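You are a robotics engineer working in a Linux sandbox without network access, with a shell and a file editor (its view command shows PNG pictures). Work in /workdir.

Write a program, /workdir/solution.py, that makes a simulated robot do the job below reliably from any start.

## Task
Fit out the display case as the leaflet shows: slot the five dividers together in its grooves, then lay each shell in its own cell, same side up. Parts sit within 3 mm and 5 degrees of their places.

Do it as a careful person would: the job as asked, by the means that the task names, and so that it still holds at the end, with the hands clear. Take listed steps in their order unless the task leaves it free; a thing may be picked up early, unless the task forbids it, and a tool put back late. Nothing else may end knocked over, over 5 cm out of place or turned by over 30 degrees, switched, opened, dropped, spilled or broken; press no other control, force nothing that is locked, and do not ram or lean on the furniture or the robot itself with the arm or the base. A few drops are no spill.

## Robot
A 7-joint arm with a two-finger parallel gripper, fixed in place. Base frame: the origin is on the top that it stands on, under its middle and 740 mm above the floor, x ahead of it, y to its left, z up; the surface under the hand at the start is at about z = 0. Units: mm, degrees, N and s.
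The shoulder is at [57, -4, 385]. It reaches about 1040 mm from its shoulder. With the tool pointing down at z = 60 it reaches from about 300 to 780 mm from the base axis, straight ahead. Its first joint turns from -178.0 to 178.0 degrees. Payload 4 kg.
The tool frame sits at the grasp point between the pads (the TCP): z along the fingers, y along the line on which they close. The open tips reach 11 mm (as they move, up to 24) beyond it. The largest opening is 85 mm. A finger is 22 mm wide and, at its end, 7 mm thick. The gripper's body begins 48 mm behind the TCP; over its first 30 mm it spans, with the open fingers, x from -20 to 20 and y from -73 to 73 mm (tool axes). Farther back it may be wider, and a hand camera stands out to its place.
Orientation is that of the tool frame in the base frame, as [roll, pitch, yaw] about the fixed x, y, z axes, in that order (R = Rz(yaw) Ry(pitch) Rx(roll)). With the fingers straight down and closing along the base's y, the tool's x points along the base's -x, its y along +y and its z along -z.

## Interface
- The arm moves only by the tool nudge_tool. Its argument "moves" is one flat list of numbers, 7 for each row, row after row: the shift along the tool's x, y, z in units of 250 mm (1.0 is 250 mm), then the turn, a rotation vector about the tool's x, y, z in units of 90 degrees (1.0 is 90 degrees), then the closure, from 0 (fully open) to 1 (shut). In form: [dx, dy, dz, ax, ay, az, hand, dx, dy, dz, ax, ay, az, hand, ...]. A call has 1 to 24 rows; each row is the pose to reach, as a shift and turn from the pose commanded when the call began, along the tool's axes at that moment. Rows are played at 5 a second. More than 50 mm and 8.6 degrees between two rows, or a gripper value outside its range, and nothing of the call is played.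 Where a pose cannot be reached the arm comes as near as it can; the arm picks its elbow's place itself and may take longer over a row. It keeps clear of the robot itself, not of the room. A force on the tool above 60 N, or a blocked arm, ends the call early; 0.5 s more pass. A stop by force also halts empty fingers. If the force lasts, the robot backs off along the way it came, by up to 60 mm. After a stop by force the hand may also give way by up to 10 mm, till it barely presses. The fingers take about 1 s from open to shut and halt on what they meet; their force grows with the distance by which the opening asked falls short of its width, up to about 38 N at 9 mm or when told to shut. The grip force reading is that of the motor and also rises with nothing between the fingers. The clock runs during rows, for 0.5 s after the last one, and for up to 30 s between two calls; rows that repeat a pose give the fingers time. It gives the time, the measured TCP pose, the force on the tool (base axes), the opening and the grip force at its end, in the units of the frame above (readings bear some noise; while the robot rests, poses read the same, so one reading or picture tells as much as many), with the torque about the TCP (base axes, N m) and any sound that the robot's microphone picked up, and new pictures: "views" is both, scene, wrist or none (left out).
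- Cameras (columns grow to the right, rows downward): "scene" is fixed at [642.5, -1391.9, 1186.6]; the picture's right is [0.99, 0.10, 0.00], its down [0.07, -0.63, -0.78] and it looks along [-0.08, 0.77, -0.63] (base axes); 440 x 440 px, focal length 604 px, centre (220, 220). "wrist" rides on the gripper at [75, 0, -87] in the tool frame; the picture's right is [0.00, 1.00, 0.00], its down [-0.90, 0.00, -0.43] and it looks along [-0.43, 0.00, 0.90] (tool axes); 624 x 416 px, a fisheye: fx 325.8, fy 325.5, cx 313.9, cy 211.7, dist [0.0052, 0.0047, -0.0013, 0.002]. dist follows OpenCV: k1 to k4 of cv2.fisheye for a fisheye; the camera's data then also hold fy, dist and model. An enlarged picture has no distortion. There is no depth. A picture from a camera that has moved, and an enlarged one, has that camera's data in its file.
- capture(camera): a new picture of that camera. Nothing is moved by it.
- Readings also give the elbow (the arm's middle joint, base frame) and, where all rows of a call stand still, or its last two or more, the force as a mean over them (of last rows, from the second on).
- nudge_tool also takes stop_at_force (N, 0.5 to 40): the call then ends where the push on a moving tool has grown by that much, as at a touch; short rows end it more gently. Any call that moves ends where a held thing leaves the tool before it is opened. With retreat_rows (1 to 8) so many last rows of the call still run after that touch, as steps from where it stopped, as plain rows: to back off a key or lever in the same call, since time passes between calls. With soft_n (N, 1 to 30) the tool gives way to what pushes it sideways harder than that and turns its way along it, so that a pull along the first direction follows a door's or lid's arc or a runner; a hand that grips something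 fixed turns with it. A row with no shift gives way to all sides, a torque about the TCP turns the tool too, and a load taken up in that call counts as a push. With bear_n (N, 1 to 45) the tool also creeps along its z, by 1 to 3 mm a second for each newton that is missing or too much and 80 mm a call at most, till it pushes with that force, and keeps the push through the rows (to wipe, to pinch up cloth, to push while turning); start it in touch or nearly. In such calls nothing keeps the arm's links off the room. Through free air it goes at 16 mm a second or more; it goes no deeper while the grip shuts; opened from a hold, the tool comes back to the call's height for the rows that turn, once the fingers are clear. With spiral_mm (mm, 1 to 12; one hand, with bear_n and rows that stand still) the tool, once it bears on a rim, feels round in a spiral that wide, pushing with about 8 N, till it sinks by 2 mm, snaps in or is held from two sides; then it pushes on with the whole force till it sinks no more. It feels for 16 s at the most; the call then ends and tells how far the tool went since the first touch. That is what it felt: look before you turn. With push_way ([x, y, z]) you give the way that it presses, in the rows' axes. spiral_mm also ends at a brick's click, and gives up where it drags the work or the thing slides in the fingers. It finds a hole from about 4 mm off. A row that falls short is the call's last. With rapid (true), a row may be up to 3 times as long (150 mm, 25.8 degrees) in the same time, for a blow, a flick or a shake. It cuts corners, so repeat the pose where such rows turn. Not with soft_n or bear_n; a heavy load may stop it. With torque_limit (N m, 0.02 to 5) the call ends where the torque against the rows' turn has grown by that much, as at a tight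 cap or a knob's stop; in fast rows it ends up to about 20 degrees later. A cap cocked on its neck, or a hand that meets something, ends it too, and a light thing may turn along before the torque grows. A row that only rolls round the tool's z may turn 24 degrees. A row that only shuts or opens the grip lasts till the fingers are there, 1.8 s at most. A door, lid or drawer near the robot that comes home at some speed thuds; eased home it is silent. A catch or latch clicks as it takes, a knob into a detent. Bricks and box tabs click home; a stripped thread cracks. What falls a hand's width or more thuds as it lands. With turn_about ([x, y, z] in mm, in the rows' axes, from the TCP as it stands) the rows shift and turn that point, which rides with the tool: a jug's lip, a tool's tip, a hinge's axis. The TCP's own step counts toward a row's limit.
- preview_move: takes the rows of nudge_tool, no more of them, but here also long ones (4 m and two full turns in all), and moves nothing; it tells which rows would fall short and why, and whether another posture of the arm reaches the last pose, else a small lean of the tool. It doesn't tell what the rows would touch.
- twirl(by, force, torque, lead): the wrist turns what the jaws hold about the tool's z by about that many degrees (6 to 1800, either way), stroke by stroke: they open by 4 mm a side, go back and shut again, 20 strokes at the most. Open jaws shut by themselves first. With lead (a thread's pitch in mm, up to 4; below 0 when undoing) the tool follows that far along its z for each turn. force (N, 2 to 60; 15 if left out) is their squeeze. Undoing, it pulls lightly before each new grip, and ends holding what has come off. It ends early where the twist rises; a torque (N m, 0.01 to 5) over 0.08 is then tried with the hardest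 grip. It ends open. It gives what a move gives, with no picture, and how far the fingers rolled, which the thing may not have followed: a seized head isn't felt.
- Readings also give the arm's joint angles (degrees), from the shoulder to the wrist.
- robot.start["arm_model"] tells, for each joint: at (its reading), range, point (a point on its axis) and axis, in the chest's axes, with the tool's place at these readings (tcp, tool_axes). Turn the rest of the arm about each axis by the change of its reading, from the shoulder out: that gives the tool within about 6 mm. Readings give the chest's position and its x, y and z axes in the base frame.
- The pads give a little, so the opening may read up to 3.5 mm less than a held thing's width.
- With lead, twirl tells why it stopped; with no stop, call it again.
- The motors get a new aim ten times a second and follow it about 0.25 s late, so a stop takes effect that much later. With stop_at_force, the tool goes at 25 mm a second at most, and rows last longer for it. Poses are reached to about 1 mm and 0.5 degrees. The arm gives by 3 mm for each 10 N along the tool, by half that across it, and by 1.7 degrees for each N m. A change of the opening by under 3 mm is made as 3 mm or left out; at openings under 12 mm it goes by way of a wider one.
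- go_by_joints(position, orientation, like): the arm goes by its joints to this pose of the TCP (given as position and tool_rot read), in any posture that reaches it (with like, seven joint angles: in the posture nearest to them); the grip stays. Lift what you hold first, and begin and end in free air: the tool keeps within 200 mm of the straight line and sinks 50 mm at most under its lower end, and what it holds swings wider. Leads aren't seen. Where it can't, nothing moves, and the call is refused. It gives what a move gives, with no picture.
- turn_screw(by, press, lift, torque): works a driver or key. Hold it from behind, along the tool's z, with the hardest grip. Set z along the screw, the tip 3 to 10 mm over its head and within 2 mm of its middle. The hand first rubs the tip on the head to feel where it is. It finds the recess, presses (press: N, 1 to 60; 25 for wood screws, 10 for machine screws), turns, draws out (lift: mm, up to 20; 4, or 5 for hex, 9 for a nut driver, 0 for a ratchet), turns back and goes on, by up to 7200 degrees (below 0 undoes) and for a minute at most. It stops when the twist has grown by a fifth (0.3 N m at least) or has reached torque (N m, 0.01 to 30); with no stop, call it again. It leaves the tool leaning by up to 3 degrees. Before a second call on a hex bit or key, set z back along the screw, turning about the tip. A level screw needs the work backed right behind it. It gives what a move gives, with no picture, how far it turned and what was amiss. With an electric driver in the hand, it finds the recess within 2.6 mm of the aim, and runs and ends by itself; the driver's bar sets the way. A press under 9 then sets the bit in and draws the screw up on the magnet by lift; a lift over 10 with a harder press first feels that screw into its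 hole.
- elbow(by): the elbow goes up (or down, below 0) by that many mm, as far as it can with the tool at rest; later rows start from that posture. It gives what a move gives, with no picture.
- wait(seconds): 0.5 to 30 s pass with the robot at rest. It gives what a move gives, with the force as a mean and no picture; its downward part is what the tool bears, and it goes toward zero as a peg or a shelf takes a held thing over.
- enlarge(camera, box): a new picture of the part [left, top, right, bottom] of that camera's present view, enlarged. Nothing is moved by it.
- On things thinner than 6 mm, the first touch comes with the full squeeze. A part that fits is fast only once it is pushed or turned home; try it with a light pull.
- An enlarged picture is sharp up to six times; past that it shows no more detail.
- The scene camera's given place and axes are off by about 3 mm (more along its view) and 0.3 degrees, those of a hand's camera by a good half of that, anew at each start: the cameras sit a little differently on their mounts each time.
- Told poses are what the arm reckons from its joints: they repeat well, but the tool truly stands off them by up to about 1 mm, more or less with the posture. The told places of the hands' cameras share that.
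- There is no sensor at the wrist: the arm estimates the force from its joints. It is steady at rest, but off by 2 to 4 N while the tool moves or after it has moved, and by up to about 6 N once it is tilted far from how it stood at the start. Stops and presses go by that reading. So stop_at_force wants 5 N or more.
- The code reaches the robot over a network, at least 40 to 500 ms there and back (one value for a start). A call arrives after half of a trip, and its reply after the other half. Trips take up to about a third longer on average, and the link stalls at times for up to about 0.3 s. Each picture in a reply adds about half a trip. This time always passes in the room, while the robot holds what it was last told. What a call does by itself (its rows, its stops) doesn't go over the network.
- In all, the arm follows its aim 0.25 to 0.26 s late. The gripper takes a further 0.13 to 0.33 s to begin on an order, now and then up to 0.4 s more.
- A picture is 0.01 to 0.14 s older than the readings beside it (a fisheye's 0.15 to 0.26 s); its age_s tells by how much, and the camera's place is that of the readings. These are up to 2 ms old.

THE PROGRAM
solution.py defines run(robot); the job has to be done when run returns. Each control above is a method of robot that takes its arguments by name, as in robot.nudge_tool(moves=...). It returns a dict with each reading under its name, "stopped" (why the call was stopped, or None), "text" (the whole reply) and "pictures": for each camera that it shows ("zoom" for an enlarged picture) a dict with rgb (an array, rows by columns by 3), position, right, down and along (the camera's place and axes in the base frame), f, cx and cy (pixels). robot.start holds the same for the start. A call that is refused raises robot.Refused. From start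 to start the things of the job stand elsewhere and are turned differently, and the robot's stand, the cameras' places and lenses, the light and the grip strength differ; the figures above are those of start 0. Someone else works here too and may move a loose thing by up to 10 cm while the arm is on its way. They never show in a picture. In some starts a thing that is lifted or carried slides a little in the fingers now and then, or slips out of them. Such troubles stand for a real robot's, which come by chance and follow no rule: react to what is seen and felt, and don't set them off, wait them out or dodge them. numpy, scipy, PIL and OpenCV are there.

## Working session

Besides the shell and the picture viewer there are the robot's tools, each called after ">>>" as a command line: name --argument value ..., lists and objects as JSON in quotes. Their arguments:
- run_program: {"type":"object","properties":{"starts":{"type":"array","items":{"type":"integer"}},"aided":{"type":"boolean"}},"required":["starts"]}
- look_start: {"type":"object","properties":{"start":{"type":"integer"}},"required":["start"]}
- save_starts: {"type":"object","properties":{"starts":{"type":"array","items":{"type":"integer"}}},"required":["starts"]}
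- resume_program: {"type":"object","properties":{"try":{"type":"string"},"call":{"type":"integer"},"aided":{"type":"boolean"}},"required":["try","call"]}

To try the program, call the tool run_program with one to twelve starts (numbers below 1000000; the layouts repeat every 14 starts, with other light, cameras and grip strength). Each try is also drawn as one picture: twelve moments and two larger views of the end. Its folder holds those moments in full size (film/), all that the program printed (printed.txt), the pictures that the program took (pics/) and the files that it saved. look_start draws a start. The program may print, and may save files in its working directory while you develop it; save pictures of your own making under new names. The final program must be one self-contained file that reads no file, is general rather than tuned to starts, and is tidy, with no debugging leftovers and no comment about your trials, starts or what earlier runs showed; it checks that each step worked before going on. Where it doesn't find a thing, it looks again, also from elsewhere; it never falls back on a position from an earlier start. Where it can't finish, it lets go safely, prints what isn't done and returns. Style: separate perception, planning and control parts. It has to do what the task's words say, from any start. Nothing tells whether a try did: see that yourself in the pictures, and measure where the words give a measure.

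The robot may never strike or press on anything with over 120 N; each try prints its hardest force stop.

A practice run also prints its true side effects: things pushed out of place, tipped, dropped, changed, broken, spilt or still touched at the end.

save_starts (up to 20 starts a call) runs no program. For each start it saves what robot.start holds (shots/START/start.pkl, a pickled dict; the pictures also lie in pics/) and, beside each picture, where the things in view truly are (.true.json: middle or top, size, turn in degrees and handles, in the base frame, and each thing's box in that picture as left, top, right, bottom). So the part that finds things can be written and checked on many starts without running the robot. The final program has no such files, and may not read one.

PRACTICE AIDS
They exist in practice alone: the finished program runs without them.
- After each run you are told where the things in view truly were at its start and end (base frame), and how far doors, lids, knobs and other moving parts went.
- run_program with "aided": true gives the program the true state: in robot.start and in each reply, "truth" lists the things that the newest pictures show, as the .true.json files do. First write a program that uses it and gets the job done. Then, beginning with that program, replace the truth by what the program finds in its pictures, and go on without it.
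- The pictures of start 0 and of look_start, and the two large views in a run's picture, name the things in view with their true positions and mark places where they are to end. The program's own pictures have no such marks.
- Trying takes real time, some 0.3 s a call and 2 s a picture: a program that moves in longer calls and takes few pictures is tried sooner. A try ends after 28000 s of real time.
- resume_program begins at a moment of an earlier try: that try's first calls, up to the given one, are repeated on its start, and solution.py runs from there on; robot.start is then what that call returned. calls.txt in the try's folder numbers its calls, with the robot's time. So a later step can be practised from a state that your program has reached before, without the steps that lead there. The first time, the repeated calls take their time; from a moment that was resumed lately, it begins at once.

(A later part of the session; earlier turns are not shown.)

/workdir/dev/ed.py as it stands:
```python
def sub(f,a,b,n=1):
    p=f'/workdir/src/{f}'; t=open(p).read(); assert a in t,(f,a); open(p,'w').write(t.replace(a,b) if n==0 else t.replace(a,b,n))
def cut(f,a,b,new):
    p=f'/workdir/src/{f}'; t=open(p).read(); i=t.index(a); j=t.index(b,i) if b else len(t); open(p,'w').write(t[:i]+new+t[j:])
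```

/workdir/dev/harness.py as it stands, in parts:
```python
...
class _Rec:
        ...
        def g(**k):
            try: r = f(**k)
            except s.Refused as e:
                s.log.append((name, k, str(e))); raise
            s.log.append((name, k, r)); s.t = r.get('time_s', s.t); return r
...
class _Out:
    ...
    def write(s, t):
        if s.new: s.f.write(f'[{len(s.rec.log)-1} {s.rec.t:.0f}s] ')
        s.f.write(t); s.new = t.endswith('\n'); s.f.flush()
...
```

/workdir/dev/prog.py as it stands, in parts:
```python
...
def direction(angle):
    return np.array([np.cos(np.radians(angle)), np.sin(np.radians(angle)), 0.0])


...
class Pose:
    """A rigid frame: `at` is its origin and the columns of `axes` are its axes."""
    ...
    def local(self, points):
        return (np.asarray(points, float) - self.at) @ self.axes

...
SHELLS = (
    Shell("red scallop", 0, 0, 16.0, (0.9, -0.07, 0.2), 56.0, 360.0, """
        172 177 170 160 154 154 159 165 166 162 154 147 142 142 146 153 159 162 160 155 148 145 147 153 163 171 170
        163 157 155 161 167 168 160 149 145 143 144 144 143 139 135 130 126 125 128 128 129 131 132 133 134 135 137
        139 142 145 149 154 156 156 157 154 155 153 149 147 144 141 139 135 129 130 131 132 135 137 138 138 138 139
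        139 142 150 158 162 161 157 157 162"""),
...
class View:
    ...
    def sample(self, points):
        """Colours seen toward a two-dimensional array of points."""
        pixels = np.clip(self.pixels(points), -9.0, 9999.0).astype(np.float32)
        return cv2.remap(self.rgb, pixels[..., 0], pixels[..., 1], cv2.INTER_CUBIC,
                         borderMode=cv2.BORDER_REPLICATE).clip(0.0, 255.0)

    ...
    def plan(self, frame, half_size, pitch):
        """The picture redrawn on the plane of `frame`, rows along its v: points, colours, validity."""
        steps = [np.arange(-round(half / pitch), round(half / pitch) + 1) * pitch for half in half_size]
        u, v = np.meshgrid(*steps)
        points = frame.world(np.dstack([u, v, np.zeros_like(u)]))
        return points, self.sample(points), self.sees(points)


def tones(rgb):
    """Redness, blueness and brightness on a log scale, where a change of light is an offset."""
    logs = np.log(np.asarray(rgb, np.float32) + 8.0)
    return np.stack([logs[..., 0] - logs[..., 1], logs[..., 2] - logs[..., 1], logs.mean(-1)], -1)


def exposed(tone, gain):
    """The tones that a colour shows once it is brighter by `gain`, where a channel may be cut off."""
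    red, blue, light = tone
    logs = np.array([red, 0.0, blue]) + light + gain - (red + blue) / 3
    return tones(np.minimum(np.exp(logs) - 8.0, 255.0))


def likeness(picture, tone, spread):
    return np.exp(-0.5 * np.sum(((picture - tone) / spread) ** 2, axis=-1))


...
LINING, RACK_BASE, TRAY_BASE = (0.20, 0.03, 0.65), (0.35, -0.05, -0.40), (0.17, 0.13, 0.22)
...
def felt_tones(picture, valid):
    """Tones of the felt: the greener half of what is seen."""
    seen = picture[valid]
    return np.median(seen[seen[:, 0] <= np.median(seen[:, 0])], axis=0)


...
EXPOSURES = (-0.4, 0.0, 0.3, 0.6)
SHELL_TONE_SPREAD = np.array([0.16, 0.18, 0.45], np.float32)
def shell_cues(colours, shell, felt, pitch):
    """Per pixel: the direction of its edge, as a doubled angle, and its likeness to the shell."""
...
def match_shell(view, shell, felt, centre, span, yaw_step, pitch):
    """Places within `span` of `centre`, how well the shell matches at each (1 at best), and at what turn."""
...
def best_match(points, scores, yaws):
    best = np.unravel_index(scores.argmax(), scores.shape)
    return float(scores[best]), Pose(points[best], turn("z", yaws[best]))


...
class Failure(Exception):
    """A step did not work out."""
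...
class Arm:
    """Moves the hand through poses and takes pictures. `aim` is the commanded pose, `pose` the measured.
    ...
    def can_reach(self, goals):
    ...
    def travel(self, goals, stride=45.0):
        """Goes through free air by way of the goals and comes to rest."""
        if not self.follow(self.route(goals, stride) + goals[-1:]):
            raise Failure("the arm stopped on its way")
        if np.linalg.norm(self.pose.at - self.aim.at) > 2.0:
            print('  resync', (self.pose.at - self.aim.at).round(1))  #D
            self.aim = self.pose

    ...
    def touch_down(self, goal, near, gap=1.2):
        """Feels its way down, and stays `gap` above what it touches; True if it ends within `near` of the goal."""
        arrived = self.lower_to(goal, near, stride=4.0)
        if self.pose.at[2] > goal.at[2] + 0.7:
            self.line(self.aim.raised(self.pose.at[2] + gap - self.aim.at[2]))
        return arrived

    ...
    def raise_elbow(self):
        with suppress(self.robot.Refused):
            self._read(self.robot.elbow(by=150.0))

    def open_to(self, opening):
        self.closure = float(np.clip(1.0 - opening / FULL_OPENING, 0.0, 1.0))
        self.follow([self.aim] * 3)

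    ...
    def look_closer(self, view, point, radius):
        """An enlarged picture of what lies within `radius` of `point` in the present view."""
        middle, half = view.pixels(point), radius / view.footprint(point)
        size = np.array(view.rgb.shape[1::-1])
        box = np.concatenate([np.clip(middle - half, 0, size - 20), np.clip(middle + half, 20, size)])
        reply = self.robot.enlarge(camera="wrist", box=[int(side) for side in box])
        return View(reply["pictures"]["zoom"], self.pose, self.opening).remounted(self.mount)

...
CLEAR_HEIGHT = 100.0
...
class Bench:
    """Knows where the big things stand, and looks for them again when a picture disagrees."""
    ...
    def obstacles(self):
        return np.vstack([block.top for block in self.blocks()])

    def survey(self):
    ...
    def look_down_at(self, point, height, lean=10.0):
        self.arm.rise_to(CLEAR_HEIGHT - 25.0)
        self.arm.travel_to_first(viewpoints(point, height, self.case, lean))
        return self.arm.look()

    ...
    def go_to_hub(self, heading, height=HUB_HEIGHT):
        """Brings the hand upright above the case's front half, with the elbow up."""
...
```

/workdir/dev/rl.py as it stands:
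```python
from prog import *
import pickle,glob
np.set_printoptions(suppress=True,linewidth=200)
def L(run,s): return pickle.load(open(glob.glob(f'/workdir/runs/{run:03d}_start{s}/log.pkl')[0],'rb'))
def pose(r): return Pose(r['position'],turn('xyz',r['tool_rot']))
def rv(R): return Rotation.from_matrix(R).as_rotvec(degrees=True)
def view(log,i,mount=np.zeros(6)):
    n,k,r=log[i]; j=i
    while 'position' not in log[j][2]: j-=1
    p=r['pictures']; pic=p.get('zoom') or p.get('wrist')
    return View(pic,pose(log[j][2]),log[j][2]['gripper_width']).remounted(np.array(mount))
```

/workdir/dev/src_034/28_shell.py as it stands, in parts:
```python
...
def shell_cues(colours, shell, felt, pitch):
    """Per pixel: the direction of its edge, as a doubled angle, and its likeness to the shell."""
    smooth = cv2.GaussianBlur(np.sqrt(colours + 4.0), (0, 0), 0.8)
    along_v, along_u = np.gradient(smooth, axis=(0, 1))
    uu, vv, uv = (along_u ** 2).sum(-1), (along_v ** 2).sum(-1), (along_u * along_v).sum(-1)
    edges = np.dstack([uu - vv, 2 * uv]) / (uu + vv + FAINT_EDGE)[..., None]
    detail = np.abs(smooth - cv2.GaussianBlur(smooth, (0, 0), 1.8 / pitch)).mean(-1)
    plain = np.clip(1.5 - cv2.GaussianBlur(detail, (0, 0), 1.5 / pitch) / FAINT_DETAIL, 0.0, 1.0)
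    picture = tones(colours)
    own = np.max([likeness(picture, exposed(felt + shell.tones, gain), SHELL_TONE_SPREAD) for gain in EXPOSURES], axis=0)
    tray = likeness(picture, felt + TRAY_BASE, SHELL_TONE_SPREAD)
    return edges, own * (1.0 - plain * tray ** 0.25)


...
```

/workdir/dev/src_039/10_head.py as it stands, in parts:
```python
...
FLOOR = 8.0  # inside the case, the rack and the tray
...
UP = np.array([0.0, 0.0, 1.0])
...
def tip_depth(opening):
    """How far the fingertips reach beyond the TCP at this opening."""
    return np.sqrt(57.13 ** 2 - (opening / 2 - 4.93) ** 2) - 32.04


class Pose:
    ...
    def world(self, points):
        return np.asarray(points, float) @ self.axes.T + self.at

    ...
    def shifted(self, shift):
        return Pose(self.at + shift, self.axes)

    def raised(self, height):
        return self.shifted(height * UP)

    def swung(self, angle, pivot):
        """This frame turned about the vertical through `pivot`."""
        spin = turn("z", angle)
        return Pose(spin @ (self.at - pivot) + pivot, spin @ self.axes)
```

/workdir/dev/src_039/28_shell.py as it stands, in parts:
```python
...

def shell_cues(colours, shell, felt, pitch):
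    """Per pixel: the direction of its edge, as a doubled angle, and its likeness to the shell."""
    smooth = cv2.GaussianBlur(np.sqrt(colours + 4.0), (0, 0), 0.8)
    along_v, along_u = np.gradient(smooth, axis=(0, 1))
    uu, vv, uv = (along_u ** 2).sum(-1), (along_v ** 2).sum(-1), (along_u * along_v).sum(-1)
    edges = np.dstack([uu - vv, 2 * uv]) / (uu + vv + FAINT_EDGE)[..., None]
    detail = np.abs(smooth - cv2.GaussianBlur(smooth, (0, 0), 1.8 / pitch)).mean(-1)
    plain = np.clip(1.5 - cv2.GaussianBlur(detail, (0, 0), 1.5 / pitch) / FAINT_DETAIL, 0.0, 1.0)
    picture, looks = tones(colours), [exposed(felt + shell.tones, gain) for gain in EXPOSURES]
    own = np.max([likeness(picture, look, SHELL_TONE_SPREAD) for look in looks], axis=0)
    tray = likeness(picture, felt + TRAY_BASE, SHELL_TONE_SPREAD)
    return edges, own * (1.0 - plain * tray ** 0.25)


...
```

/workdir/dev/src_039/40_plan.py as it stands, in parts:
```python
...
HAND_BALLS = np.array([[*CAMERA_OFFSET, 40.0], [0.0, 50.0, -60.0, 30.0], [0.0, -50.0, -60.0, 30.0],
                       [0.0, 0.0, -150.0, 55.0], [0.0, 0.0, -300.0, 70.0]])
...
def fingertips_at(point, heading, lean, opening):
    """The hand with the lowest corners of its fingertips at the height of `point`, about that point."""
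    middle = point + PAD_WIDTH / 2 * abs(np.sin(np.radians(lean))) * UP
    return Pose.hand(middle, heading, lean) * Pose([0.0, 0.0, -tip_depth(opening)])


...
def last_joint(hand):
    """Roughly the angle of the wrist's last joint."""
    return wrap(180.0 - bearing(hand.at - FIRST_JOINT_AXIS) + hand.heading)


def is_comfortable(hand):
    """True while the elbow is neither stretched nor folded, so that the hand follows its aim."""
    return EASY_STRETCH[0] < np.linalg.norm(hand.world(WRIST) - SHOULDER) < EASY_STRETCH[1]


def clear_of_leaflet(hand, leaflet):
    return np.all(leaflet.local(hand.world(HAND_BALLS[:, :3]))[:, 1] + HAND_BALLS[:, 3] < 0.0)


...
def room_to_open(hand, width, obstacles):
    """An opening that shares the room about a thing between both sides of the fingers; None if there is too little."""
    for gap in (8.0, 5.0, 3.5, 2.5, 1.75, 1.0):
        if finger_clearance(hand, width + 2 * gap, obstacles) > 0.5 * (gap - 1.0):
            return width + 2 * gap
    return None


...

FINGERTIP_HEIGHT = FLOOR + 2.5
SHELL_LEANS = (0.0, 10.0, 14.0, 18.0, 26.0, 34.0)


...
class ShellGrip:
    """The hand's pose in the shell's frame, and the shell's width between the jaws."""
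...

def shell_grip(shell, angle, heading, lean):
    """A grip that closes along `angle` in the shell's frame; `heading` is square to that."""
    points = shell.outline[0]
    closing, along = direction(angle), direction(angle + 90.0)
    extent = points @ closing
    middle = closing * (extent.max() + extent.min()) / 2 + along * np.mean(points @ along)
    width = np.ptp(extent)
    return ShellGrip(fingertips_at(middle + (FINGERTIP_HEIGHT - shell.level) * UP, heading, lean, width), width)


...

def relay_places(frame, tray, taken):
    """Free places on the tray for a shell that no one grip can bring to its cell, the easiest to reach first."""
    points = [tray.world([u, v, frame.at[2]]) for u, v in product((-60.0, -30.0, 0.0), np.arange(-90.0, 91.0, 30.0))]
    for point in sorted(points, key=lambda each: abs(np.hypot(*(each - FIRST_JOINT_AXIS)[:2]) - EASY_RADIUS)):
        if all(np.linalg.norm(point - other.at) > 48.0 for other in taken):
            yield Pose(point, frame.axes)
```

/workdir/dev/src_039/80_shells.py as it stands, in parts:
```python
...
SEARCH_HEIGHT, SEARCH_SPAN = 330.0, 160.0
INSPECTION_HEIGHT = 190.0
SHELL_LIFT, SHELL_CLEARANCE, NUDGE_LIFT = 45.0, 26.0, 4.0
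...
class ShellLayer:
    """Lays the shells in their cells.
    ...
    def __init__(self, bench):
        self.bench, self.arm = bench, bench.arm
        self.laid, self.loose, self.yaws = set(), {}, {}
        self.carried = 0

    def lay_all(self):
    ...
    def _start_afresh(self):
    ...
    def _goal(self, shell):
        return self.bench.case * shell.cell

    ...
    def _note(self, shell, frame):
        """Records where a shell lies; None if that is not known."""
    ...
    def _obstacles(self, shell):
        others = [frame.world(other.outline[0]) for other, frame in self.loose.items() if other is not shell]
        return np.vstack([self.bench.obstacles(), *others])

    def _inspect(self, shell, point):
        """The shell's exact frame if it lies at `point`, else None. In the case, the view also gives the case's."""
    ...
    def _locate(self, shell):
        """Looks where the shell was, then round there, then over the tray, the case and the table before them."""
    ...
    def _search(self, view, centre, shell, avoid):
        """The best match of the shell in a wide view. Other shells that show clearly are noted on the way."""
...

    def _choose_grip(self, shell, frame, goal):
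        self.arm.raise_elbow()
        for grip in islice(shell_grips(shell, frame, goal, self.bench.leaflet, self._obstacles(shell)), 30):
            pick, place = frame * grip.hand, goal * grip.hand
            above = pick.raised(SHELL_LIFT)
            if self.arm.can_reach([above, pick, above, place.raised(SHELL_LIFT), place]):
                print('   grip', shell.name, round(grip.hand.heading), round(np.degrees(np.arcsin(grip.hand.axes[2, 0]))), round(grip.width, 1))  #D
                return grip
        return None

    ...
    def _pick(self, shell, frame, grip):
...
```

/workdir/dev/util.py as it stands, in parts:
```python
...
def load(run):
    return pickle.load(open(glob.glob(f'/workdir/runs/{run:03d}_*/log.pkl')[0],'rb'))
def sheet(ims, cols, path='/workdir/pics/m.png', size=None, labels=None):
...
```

```bash
cd /workdir; sed -n 1,110p src/24_edges.py; python3 - <<'E'
import json
t=json.load(open('/workdir/shots/0/pics/000_scene.true.json')) if False else None
import glob
f=glob.glob('/workdir/shots/0/**/*scene*.true.json',recursive=True)[0]
d=json.load(open(f)); d=d if isinstance(d,list) else d.get('things',d)
for t in d: print({k:v for k,v in t.items() if k in('name','tilt','yaw','size')})
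E
```

```text
# ---------------------------------------------------------------------------------------------
# Perception: fitting edges
# ---------------------------------------------------------------------------------------------

LEAVING_DARK_WOOD = (-1.0, 1.0, 0.0)
LEAVING_LIGHT_WOOD = (-1.0, -0.3, 1.0)
ANY_CHANGE_OF_TONE = (0.0, 0.0, 0.0)
DEEP_SHADOW = 70.0
ENOUGH_SUPPORT = 0.38
MOUNT_SPREAD = np.array([1.7, 1.7, 2.5, 0.2, 0.2, 0.2])


def edge(start, end, normal, contrast, spacing=6.0):
    """Rows of samples along a level edge: point, normal, colour weights and half a sample's length."""
    start, end = np.array(start, float), np.array(end, float)
    length = np.linalg.norm(end - start)
    count = max(1, round(length / spacing))
    points = start + (np.arange(count)[:, None] + 0.5) / count * (end - start)
    return np.hstack([points, np.tile([*normal, 0.0, *contrast, 0.4 * length / count], (count, 1))])


def vertex(before, peak, after):
    """Where the parabola through three samples peaks, in steps from the middle one."""
    return 0.5 * (after - before) / np.maximum(2 * peak - before - after, 1e-6)


class Trace:
    """Where a view shows the edge samples of a thing expected at `frame`."""

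    def __init__(self, view, frame, samples, reach, held=False):
        points, normals = frame.world(samples[:, :3]), samples[:, 3:6] @ frame.axes.T
        margin = min(reach, 3.0) * normals
        seen = view.sees(points + margin, held) & view.sees(points - margin, held)
        self.view, self.sought, self.found = view, samples[seen], np.zeros(seen.sum(), bool)
        self.samples, self.rays, self.pixel = np.zeros((0, 10)), np.zeros((0, 3)), np.zeros(0)
        if seen.any():
            self._search(frame, points[seen], normals[seen], reach)

    def _search(self, frame, points, normals, reach):
        pixel = self.view.footprint(points)
        step = max(np.median(pixel) / 2, 0.1)
        count = int(reach / step) + 1
        across = np.arange(-count - 6, count + 7) * step
        along = np.cross(frame.axes[:, 2], normals) * self.sought[:, 9:]
        lines = points[:, None] + across[:, None] * normals[:, None]
        colours = np.mean([self.view.sample(lines + t * along[:, None]) for t in np.linspace(-1, 1, 7)], axis=0)
        change, shading = (gaussian_filter1d(values, 2.0, axis=1, order=1)[:, 6:-6]
                           for values in (colours, tones(colours) * (200.0, 200.0, 60.0)))
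        slope = np.where(self.sought[:, None, 6:9].any(axis=-1),
                         np.einsum("nkc,nc->nk", change, self.sought[:, 6:9]), np.linalg.norm(shading, axis=-1))
        rows, best = np.arange(len(points)), slope[:, 1:-1].argmax(1) + 1
        before, peak, after = (slope[rows, best + d] for d in (-1, 0, 1))
        offset = (best - count + vertex(before, peak, after)) * step
        self.found = (peak > 0.6) & (peak >= before) & (peak >= after)
        self.samples, self.pixel = self.sought[self.found], np.maximum(pixel[self.found], 0.25)
        self.rays = self.view.camera.local((points + offset[:, None] * normals)[self.found])

    def misfit(self, frame, camera=None):
        """Distance of each traced point from its edge, in pixels, were the thing at `frame`."""
        camera = frame.inverse() * (camera or self.view.camera)
        rays = self.rays @ camera.axes.T
        hits = camera.at + rays * ((self.samples[:, 2] - camera.at[2]) / rays[:, 2])[:, None]
        return np.sum((hits - self.samples[:, :3]) * self.samples[:, 3:6], axis=1) / self.pixel

    def agreeing(self, frame, pixels=1.5):
        """Which of the visible samples agree with `frame`."""
        mask = self.found.copy()
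        mask[self.found] = np.abs(self.misfit(frame)) < pixels
        return mask

    def support(self, frame, pixels=1.5):
        return self.agreeing(frame, pixels).sum() / max(len(self.sought), 1)

    def support_both_ways(self, frame):
        """The share of agreeing samples along the axis where it is least; those lost in shadow don't count."""
        agreeing = self.agreeing(frame)
        if not agreeing.any():
            return 0.0
        lit = self.view.sample(frame.world(self.sought[None, :, :3]))[0].max(axis=-1) > DEEP_SHADOW
        axes = np.abs(self.sought[:, 3:5])
        return np.min((agreeing @ axes + 2.0) / ((agreeing | lit) @ axes + 4.0)) * min(1.0, agreeing.sum() / 40)


def solve(misfit, spread, start=None):
    """Robust least squares for parameters that scatter about zero by `spread`."""
    spread = np.asarray(spread, float)
    values = np.zeros(len(spread)) if start is None else np.array(start, float)
    for _ in range(10):
        errors = misfit(values)
        if len(errors) == 0:
            break
        slopes = np.column_stack([(misfit(values + 1e-3 * unit) - errors) / 1e-3 for unit in np.eye(len(values))])
        weights = 1.0 / (1.0 + (errors / max(1.0, 3.0 * np.median(np.abs(errors)))) ** 2) ** 2
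        normal = slopes.T @ (slopes * weights[:, None]) + np.diag(spread ** -2)
        values -= np.linalg.solve(normal, slopes.T @ (weights * errors) + values / spread ** 2)
    return values


def case_edges(eye):
    """Outlines of the case's walls as a camera at `eye` (case frame) sees them.

    An inner face that shows as a thin strip is left out, since its foot can't be told from its top.
    """
    (out_u, out_v), rows = CASE_OUTSIDE, []
    for side in (-1, 1):
        z = CASE_RIM if side * eye[0] < out_u else 0.0
        rows.append(edge((side * out_u, -95, z), (side * out_u, 95, z), (side, 0), LEAVING_DARK_WOOD))
        for out, half in (((side, 0), (0, 80)), ((0, side), (110, 0))):
            middle = np.multiply(out, CASE_INSIDE)
{'name': 'display case', 'size': [271.0, 233.0, 40.0], 'yaw': -46.0, 'tilt': 0}
{'name': 'long divider', 'size': [247.0, 5.0, 22.0], 'yaw': -42.0, 'tilt': 0}
{'name': 'long divider', 'size': [247.0, 5.0, 22.0], 'yaw': -42.0, 'tilt': 0}
{'name': 'short divider', 'size': [186.0, 5.0, 22.0], 'yaw': -42.0, 'tilt': 0}
{'name': 'short divider', 'size': [186.0, 5.0, 22.0], 'yaw': -42.0, 'tilt': 0}
{'name': 'short divider', 'size': [186.0, 5.0, 22.0], 'yaw': -42.0, 'tilt': 0}
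{'name': 'scallop shell', 'size': [31.0, 32.0, 16.0], 'yaw': 29.0, 'tilt': 0}
{'name': 'cockle shell', 'size': [29.0, 28.0, 22.0], 'yaw': 44.0, 'tilt': 0}
{'name': 'mussel shell', 'size': [39.0, 21.0, 17.0], 'yaw': 53.0, 'tilt': 0}
{'name': 'clam shell', 'size': [26.0, 34.0, 17.0], 'yaw': 68.0, 'tilt': 0}
{'name': 'whelk shell', 'size': [39.0, 23.0, 20.0], 'yaw': 27.0, 'tilt': 0}
{'name': 'snail shell', 'size': [26.0, 28.0, 22.0], 'yaw': 20.0, 'tilt': 0}
{'name': 'turret shell', 'size': [42.0, 18.0, 17.0], 'yaw': 55.0, 'tilt': 0}
{'name': 'periwinkle shell', 'size': [23.0, 26.0, 20.0], 'yaw': 40.0, 'tilt': 0}
{'name': 'urchin shell', 'size': [29.0, 30.0, 20.0], 'yaw': 31.0, 'tilt': 0}
{'name': 'tiger cowrie shell', 'size': [35.0, 24.0, 20.0], 'yaw': 66.0, 'tilt': 0}
```

```bash
cd /workdir/dev; cat > q2.py <<'E'
from rl import *; from util import sheet
import re,sys
def felt_of(log):
    arm=None
    # first overview picture
    for i,(n,k,r) in enumerate(log):
        if n=='capture' and 'wrist' in r['pictures']:
            v=view(log,i); c=v.camera.at
            _,col,val=v.plan(Pose([c[0],c[1],0]),(300.,300.),6.); return felt_tones(tones(col),val)
def centre_of(v,z=18):
    a=v.camera.axes[:,2]; px=(np.array(v.rgb.shape[1::-1])/2-v.centre)/v.focal
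    d=v.camera.axes@[*px,1]; return v.camera.at+d*(z-v.camera.at[2])/d[2]
def trace(view,shell,felt,centre,pitch=0.5):
    points,colours,valid=view.plan(Pose([*centre[:2],shell.level]),(34.,34.),pitch)
    colour=shell_cues(colours,shell,felt,pitch)[1]*valid
    disc=cv2.getStructuringElement(cv2.MORPH_ELLIPSE,(13,13))
    sm=cv2.GaussianBlur(colour.astype(np.float32),(0,0),2.0)
    mask=cv2.morphologyEx((sm>0.22).astype(np.uint8),cv2.MORPH_OPEN,disc)
    cs=cv2.findContours(mask,cv2.RETR_EXTERNAL,cv2.CHAIN_APPROX_NONE)[0]
    im=colours.astype(np.uint8).copy()
    if cs:
        b=max(cs,key=cv2.contourArea); cv2.drawContours(im,[cv2.convexHull(b)],-1,(255,0,0),1)
    return np.hstack([im,np.dstack([colour*255]*3).astype(np.uint8)])
if __name__=='__main__':
    S={s.name.split()[1]:s for s in SHELLS}
    ims=[]
    for run,s,items in ((35,521,[(595,'periwinkle'),(606,'periwinkle'),(760,'urchin'),(776,'urchin')]),(35,523,[(542,'cowrie'),(576,'cowrie')]),(35,524,[(441,'snail'),(471,'snail')])):
        log=L(run,s); felt=felt_of(log)
        for i,n in items:
            v=view(log,i); ims.append(trace(v,S[n],felt,centre_of(v)))
    log=L(38,561); felt=felt_of(log); seen={}
    for l in open('/workdir/runs/038_start561/out.txt'):
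        m=re.match(r'\[(\d+) \d+s\] +fit \w+ (\w+)',l)
        if m and seen.get(m[2],0)<2:
            seen[m[2]]=seen.get(m[2],0)+1; v=view(log,int(m[1])); ims.append(trace(v,S[m[2]],felt,centre_of(v)))
    sheet(ims,4)
E
python3 q2.py
```

```text
(no output)
```

View /workdir/pics/m.png

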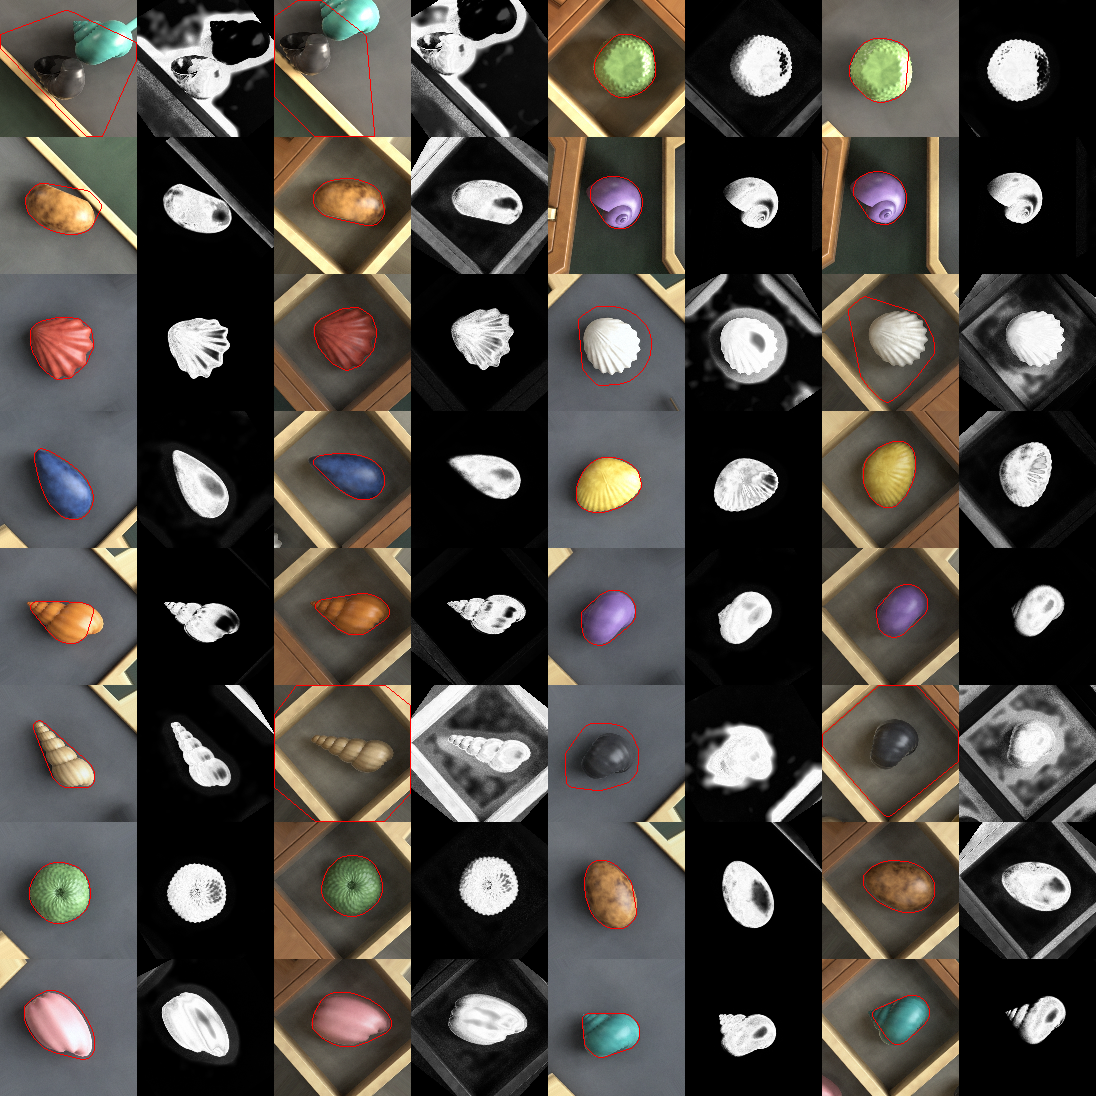

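```bash
cd /workdir/dev; cat > q3.py <<'E'
from q2 import *
def ring(view, shell, felt, centre):
    step=0.4
    radii=np.arange(2.0,27.0,step); rays=np.array([direction(a) for a in np.arange(0.,360.,5.)])
    points=np.array([*centre[:2],shell.level])+rays[:,None]*radii[:,None]
    colours=np.mean([view.sample(points+d) for d in 0.25*rays[::18]],axis=0)
    picture=tones(colours)
    slope=np.linalg.norm(gaussian_filter1d(picture*(1.,1.,0.35),1.0,axis=1,order=1),axis=-1)
    own=np.max([likeness(picture,exposed(felt+shell.tones,g),SHELL_TONE_SPREAD) for g in EXPOSURES],axis=0)
    gain=slope/(slope+0.02)+0.02*np.cumsum(own-0.45,axis=1)-2.0*(radii<6.5)
    cost=np.minimum(0.02*np.subtract.outer(radii,radii)**2/step**2*K,9e9)
    total=np.zeros(len(radii)); back=[]
    for row in np.vstack([gain]*3):
        options=total-cost; back.append(options.argmax(1)); total=options.max(1)+row
    path=[total.argmax()]
    for b in back[::-1]: path.append(b[path[-1]])
    path=np.array(path[-2::-1])[len(rays):2*len(rays)]
    idx=np.arange(len(rays))
    inside=np.sum(own*radii*(np.arange(len(radii))<path[:,None]))/np.sum(radii*(np.arange(len(radii))<path[:,None]))
    return points[idx,path], np.mean((slope/(slope+0.02))[idx,path]), inside
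K=0.5
def trace2(view,shell,felt,centre):
    sc,fr=best_match(*match_shell(view,shell,felt,centre,20.,15.,1.0))
    c=fr.at
    for _ in range(3):
        pts,e,ins=ring(view,shell,felt,c); c=(pts.max(0)+pts.min(0))/2
    P=Pose([*centre[:2],shell.level]); _,col,_=view.plan(P,(34.,34.),0.5); im=col.astype(np.uint8).copy()
    cv2.polylines(im,[np.round(P.local(pts)[:,:2]/0.5+68).astype(np.int32)],True,(255,0,0),1)
    cv2.putText(im,f'{sc:.2f} {e:.2f} {ins:.2f}',(2,12),0,0.4,(255,255,0),1)
    return im
if __name__=='__main__':
    S={s.name.split()[1]:s for s in SHELLS}
    ims=[]
    for run,s,items in ((35,521,[(595,'periwinkle'),(606,'periwinkle'),(760,'urchin'),(776,'urchin'),(584,'periwinkle'),(599,'periwinkle'),(749,'turret'),(749,'cockle')]),(35,523,[(542,'cowrie'),(576,'cowrie')]),(35,524,[(441,'snail'),(471,'snail')])):
        log=L(run,s); felt=felt_of(log)
        for i,n in items:
            v=view(log,i); ims.append(trace2(v,S[n],felt,centre_of(v)))
    for st in (561,566):
      log=L(38,st); felt=felt_of(log); seen={}
      for l in open(f'/workdir/runs/038_start{st}/out.txt'):
        m=re.match(r'\[(\d+) \d+s\] +fit \w+ (\w+)',l)
        if m and seen.get(m[2],0)<2:
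            seen[m[2]]=seen.get(m[2],0)+1; v=view(log,int(m[1])); ims.append(trace2(v,S[m[2]],felt,centre_of(v)))
    sheet(ims,10)
E
python3 q3.py
```

```text
(no output)
```

View /workdir/pics/m.png

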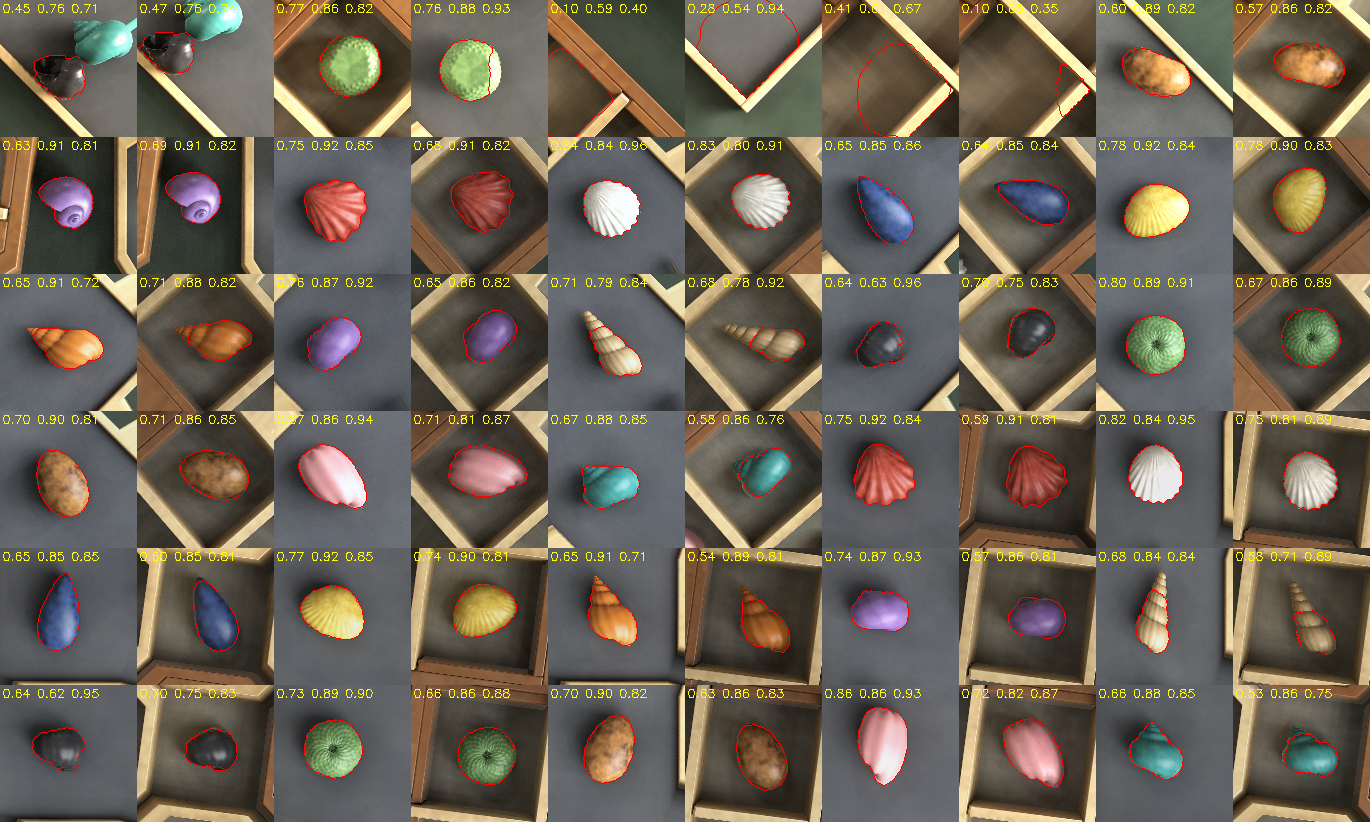

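```bash
cd /workdir/dev; grep -h "   grip " ../runs/038_*/out.txt | awk '{print $(NF-1)}' | sort -n | uniq -c | tr '\n' ';'; cat > e1.py <<'E'
from ed import *
sub('28_shell.py','''    picture, looks = tones(colours), [exposed(felt + shell.tones, gain) for gain in EXPOSURES]
    own = np.max([likeness(picture, look, SHELL_TONE_SPREAD) for look in looks], axis=0)
    tray = likeness(picture, felt + TRAY_BASE, SHELL_TONE_SPREAD)
    return edges, own * (1.0 - plain * tray ** 0.25)
''','''    picture = tones(colours)
    tray = likeness(picture, felt + TRAY_BASE, SHELL_TONE_SPREAD)
    return edges, shell_likeness(picture, shell, felt) * (1.0 - plain * tray ** 0.25)
''')
sub('28_shell.py','''def shell_cues(''','''def shell_likeness(picture, shell, felt):
    looks = [exposed(felt + shell.tones, gain) for gain in EXPOSURES]
    return np.max([likeness(picture, look, SHELL_TONE_SPREAD) for look in looks], axis=0)


def shell_cues(''')
open('/workdir/src/28_shell.py','a').write('''

def best_loop(gains, stiffness):
    """For each row of `gains` a column, such that their sum is high and the closed line that they form is smooth."""
    count, columns = len(gains), np.arange(gains.shape[1])
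    costs, totals, origins = stiffness * np.subtract.outer(columns, columns) ** 2, np.zeros(len(columns)), []
    for row in np.vstack([gains] * 3):
        origins.append((totals - costs).argmax(axis=1))
        totals = (totals - costs).max(axis=1) + row
    path = [totals.argmax()]
    for origin in origins[:count:-1]:
        path.append(origin[path[-1]])
    return np.array(path[::-1][:count])


def trace_shell(view, shell, felt, centre):
    """The outline of the shell on whatever side it lies; None if nothing of its colour and size lies there."""
    centre = best_match(*match_shell(view, shell, felt, centre, 24.0, 15.0, 1.0))[1].at
    radii, rays = np.arange(2.0, 27.0, 0.4), np.array([direction(angle) for angle in np.arange(0.0, 360.0, 5.0)])
    for _ in range(3):
        points = centre + rays[:, None] * radii[:, None]
        picture = tones(np.mean([view.sample(points + shift) for shift in 0.25 * rays[::18]], axis=0))
        slope = np.linalg.norm(gaussian_filter1d(picture * (1.0, 1.0, 0.35), 1.0, axis=1, order=1), axis=-1)
        sharpness, own = slope / (slope + 0.02), shell_likeness(picture, shell, felt)
        path = best_loop(sharpness + 0.02 * np.cumsum(own - 0.45, axis=1) - 2.0 * (radii < 6.5), 0.01)
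        outline = points[np.arange(len(rays)), path]
        centre = (outline.max(axis=0) + outline.min(axis=0)) / 2
    is_sharp = sharpness[np.arange(len(rays)), path].mean() > 0.55
    is_coloured = own[radii < radii[path, None]].mean() > 0.5
    print('   trace', shell.name, centre[:2].round(1), sharpness[np.arange(len(rays)), path].mean().round(2), own[radii < radii[path, None]].mean().round(2), radii[path].mean().round(1))  #D
    return outline if is_sharp and is_coloured and 8.0 < radii[path].mean() < 17.0 else None
''')
cut('40_plan.py','def shell_grip(shell','def relay_places','''def grip_across(outline, floor, angle, heading, lean):
    """A grip that closes along `angle`, in the outline's frame; `heading` is square to that."""
    closing, along = direction(angle), direction(angle + 90.0)
    extent = outline @ closing
    middle = closing * (extent.max() + extent.min()) / 2 + along * np.mean(outline @ along)
    width = np.ptp(extent)
    return ShellGrip(fingertips_at(middle + (floor + FINGERTIP_GAP) * UP, heading, lean, width), width)


def has_room(hand, width, leaflet, obstacles):
    return is_comfortable(hand) and clear_of_leaflet(hand, leaflet) and room_to_open(hand, width, obstacles)


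def shell_grips(shell, frame, goal, leaflet, obstacles):
    """Grips whose fingers fit both where the shell lies and where it is to go, the steadiest first."""
    for twist, lean in product(sorted(np.arange(-84.0, 91.0, 6.0), key=abs), SHELL_LEANS):
        angle = shell.grip + twist
        grips = [grip_across(shell.outline[0], -shell.height / 2, angle, angle + side, signed)
                 for side in (-90.0, 90.0) for signed in {lean, -lean}]
        for grip in sorted(grips, key=lambda g: max(abs(last_joint(end * g.hand)) for end in (frame, goal))):
            if all(has_room(end * grip.hand, grip.width, leaflet, obstacles) for end in (frame, goal)):
                yield grip


def rolling_grips(outline, angle, leaflet, obstacles):
    """Grips on a tumbled shell that close about along `angle`, those that lean furthest back first."""
    near = cKDTree(obstacles)
    for lean, twist in product((-26.0, -14.0, *SHELL_LEANS), sorted(np.arange(-180.0, 180.0, 12.0), key=abs)):
        grip = grip_across(outline, FLOOR, angle + twist, angle + twist + 90.0, lean)
        gaps = near.query(grip.hand.world(HAND_BALLS[:, :3]))[0] - HAND_BALLS[:, 3]
        if gaps.min() > 0.0 and has_room(grip.hand, grip.width, leaflet, obstacles):
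            yield grip


def rolled_hands(case, width):
    """Hand poses that lean far forward, with the fingertips just above the table before the case."""
    return [fingertips_at(case.world(ROLLING_PLACE), case.yaw + heading, ROLLED_LEAN, width)
            for heading in (0.0, -30.0, -60.0, -90.0, -120.0, -150.0, 180.0)]


''')
sub('40_plan.py','''FINGERTIP_HEIGHT = FLOOR + 2.5
SHELL_LEANS = (0.0, 10.0, 14.0, 18.0, 26.0, 34.0)
''','''FINGERTIP_GAP = 2.5
SHELL_LEANS = (0.0, 10.0, 14.0, 18.0, 26.0, 34.0)

# A shell that has tumbled onto another side is rolled over on the table before the case.
ROLLING_PLACE, ROLLED_LEAN = np.array([40.0, -220.0, 3.0]), 72.0
''')
sub('80_shells.py','''    def _choose_grip(''','''    def _trace(self, shell, point):
        view = self.bench.look_down_at(point, INSPECTION_HEIGHT)
        return trace_shell(self.arm.look_closer(view, point, 50.0), shell, self.bench.felt, point)

    def _roll(self, shell, outline):
        """Takes the shell leaning back and lays it down leaning forward; gives the point where it let go."""
        arm, bench = self.arm, self.bench
        arm.raise_elbow()
        grips = rolling_grips(outline, self.chance.uniform(0.0, 360.0), bench.leaflet, self._obstacles(shell))
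        grip = next((each for each in islice(grips, 0, 200, 2)
                     if arm.can_reach([each.hand.raised(SHELL_LIFT), each.hand])), None)
        if grip is None:
            raise Failure("no grip is in reach")
        print('   roll grip', round(grip.hand.heading), round(np.degrees(np.arcsin(grip.hand.axes[2, 0]))), round(grip.width, 1))  #D
        self._pick(shell, WORLD, grip)
        arm.travel([arm.aim.raised(SHELL_LIFT)], 12.0)
        bench.go_to_hub(bench.case.yaw - 45.0)
        hand = next((each for each in rolled_hands(bench.case, grip.width)
                     if is_comfortable(each) and arm.can_reach([each.raised(CLEAR_HEIGHT), each])), None)
        if hand is None:
            raise Failure("there is no room to roll it")
        arm.travel([hand.raised(CLEAR_HEIGHT), hand.raised(30.0)])
        arm.touch_down(hand, 25.0, 0.0)
        print('   rolled', round(hand.heading - bench.case.yaw), (arm.pose.at - hand.at).round(1), arm.opening, arm.force, arm.joints)  #D
        arm.open_to(arm.opening + 14.0)
        arm.travel([hand.raised(CLEAR_HEIGHT)], 20.0)
        bench.go_to_hub(bench.case.yaw - 90.0)
        return hand.world([0.0, 0.0, tip_depth(grip.width) - 10.0])

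    def _choose_grip(''')
sub('80_shells.py','''        self.carried = 0
''','''        self.carried, self.chance = 0, np.random.default_rng(0)
''')
sub('10_head.py','''        return Pose(spin @ (self.at - pivot) + pivot, spin @ self.axes)
''','''        return Pose(spin @ (self.at - pivot) + pivot, spin @ self.axes)


WORLD = Pose(np.zeros(3))
''')
E
python3 e1.py; cat > roll.py <<'E'

def _run(robot):
    bench = Bench(Arm(robot)); bench.survey(); arm = bench.arm
    lay = ShellLayer(bench); lay._start_afresh()
    import zlib; lay.chance = np.random.default_rng(zlib.crc32(robot.start['pictures']['scene']['rgb'].tobytes()))
    def truth(point):
        for n, k, r in robot.log[::-1]:
            if n == 'capture' and 'truth' in r:
                t = [t for t in r['truth'] if 'shell' in t['name']]
                if t:
                    t = min(t, key=lambda t: np.linalg.norm((t['centre'] - point)[:2])); print('TRUE', t['name'], t['centre'], t['yaw'], t['tilt'])
                return
    for shell in SHELLS:
        try:
            frame = lay._locate(shell); print('PORTRAIT', shell.name, *frame.at, frame.yaw)
            outline = frame.world(shell.outline[0])
            for k in range(6):
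                point = lay._roll(shell, outline)
                outline = lay._trace(shell, point)
                if outline is None:
                    view = bench.look_down_at(point, SEARCH_HEIGHT); point = lay._search(view, point, shell, bench.obstacles())[1].at
                    outline = lay._trace(shell, point)
                    if outline is None: raise Failure('lost')
                c = outline.mean(0); f = lay._inspect(shell, c); print('SIDE', shell.name, *c, f is not None); truth(c)
            grip = next(g for g in (grip_across(outline, FLOOR, a, a + 90, 0) for a in sorted(range(0, 360, 15), key=lambda a: np.ptp(outline @ direction(a)))) if arm.can_reach([g.hand.raised(45), g.hand]))
            lay._pick(shell, WORLD, grip); arm.travel([arm.aim.raised(80)], 20)
            hand = grip.hand.shifted((lay._goal(shell).at - c) * [1, 1, 0]); arm.travel([hand.raised(80), hand.raised(30)]); arm.touch_down(hand, 20, 0)
            arm.open_to(arm.opening + 6); arm.travel([hand.raised(80)]); lay._note(shell, lay._goal(shell))
        except Failure as e:
            print(shell.name, e); lay._start_afresh()
    print('done')
E
python3 build.py harness roll; python3 -c "import prog"
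```

```text
    109 0;     25 10;     12 14;      2 18;      1 26;
```

>>> run_program --starts '[0,2]' --aided true

```text
start 0: the program ran to its end; ended at 724 s after 504 calls; force stops 0; side effects: none; picture: runs/040_start0/film.png
truly, at the start (base frame, mm): display case middle [472.0, -66.0, 20.0], turned -46.0 degrees; long divider middle [195.0, 161.0, 19.0], turned -42.0 degrees; long divider middle [249.0, 221.0, 19.0], turned -42.0 degrees; short divider middle [168.0, 131.0, 19.0], turned -42.0 degrees; short divider middle [222.0, 191.0, 19.0], turned -42.0 degrees; short divider middle [275.0, 250.0, 19.0], turned -42.0 degrees; scallop shell middle [697.0, -236.0, 16.0], turned 29.0 degrees; cockle shell middle [655.0, -369.0, 19.0], turned 44.0 degrees; mussel shell middle [696.0, -147.0, 16.0], turned 53.0 degrees; clam shell middle [654.0, -280.0, 16.0], turned 68.0 degrees; whelk shell middle [786.0, -238.0, 18.0], turned 27.0 degrees; snail shell middle [564.0, -279.0, 19.0], turned 20.0 degrees; turret shell middle [699.0, -325.0, 16.0], turned 55.0 degrees; periwinkle shell middle [741.0, -193.0, 18.0], turned 40.0 degrees; urchin shell middle [608.0, -235.0, 18.0], turned 31.0 degrees; tiger cowrie shell middle [743.0, -282.0, 18.0], turned 66.0 degrees
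truly, at the end (base frame, mm): display case middle [472.0, -66.0, 20.0], turned -46.0 degrees; long divider middle [195.0, 161.0, 19.0], turned -42.0 degrees; long divider middle [249.0, 221.0, 19.0], turned -42.0 degrees; short divider middle [168.0, 131.0, 19.0], turned -42.0 degrees; short divider middle [222.0, 191.0, 19.0], turned -42.0 degrees; short divider middle [275.0, 250.0, 19.0], turned -42.0 degrees; scallop shell middle [342.0, -177.0, 8.0], turned 88.0 degrees; cockle shell middle [318.0, -190.0, 11.0], turned 73.0 degrees; mussel shell middle [693.0, -149.0, 16.0], turned 69.0 degrees; clam shell middle [357.0, -281.0, 8.0], turned 34.0 degrees; whelk shell middle [333.0, -264.0, 8.0], turned -173.0 degrees; snail shell middle [563.0, -283.0, 19.0], turned -12.0 degrees; turret shell middle [700.0, -326.0, 16.0], turned 31.0 degrees; periwinkle shell middle [381.0, -218.0, 9.0], turned -178.0 degrees; urchin shell middle [403.0, -277.0, 10.0], turned -29.0 degrees; tiger cowrie shell middle [361.0, -255.0, 10.0], turned -28.0 degrees
[504 724s] overview 0.8 0.91 (482.0, -51.0, -45.8) (221.0, 195.0, -41.9) (674.0, -253.0, -45.0) (-210.0, 156.0, -0.8)
[504 724s] done

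start 2: the program ran to its end; ended at 677 s after 433 calls; force stops 0; side effects: none; picture: runs/040_start2/film.png
truly, at the start (base frame, mm): display case middle [373.0, 286.0, 20.0], turned -2.0 degrees; long divider middle [73.0, 258.0, 19.0], turned 1.0 degrees; long divider middle [72.0, 338.0, 19.0], turned 1.0 degrees; short divider middle [74.0, 218.0, 19.0], turned 1.0 degrees; short divider middle [72.0, 298.0, 19.0], turned 1.0 degrees; short divider middle [71.0, 378.0, 19.0], turned 1.0 degrees; scallop shell middle [660.0, 325.0, 16.0], turned 74.0 degrees; cockle shell middle [724.0, 202.0, 19.0], turned 89.0 degrees; mussel shell middle [596.0, 388.0, 16.0], turned 98.0 degrees; clam shell middle [660.0, 264.0, 16.0], turned 113.0 degrees; whelk shell middle [724.0, 387.0, 18.0], turned 72.0 degrees; snail shell middle [596.0, 202.0, 19.0], turned 65.0 degrees; turret shell middle [724.0, 264.0, 16.0], turned 100.0 degrees; periwinkle shell middle [660.0, 388.0, 18.0], turned 85.0 degrees; urchin shell middle [596.0, 264.0, 18.0], turned 76.0 degrees; tiger cowrie shell middle [724.0, 326.0, 18.0], turned 111.0 degrees
truly, at the end (base frame, mm): display case middle [373.0, 286.0, 20.0], turned -2.0 degrees; long divider middle [73.0, 258.0, 19.0], turned 1.0 degrees; long divider middle [72.0, 338.0, 19.0], turned 1.0 degrees; short divider middle [74.0, 218.0, 19.0], turned 1.0 degrees; short divider middle [72.0, 298.0, 19.0], turned 1.0 degrees; short divider middle [71.0, 378.0, 19.0], turned 1.0 degrees; scallop shell middle [639.0, 289.0, 16.0], turned 78.0 degrees; cockle shell middle [385.0, 73.0, 11.0], turned -100.0 degrees; mussel shell middle [372.0, 371.0, 16.0], turned -5.0 degrees; clam shell middle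 [660.0, 264.0, 16.0], turned 113.0 degrees; whelk shell middle [428.0, 64.0, 6.0], turned -103.0 degrees; snail shell middle [336.0, 337.0, 17.0], turned 143.0 degrees; turret shell middle [717.0, 232.0, 14.0], turned -122.0 degrees; periwinkle shell middle [409.0, 73.0, 10.0], turned 94.0 degrees; urchin shell middle [322.0, 139.0, 10.0], turned 33.0 degrees; tiger cowrie shell middle [744.0, 332.0, 19.0], turned 110.0 degrees
[433 677s] overview 0.8 0.78 (372.0, 303.0, -2.2) (70.0, 300.0, 1.1) (658.0, 296.0, 0.0) (-238.0, 142.0, 6.8)
[433 677s] done
```

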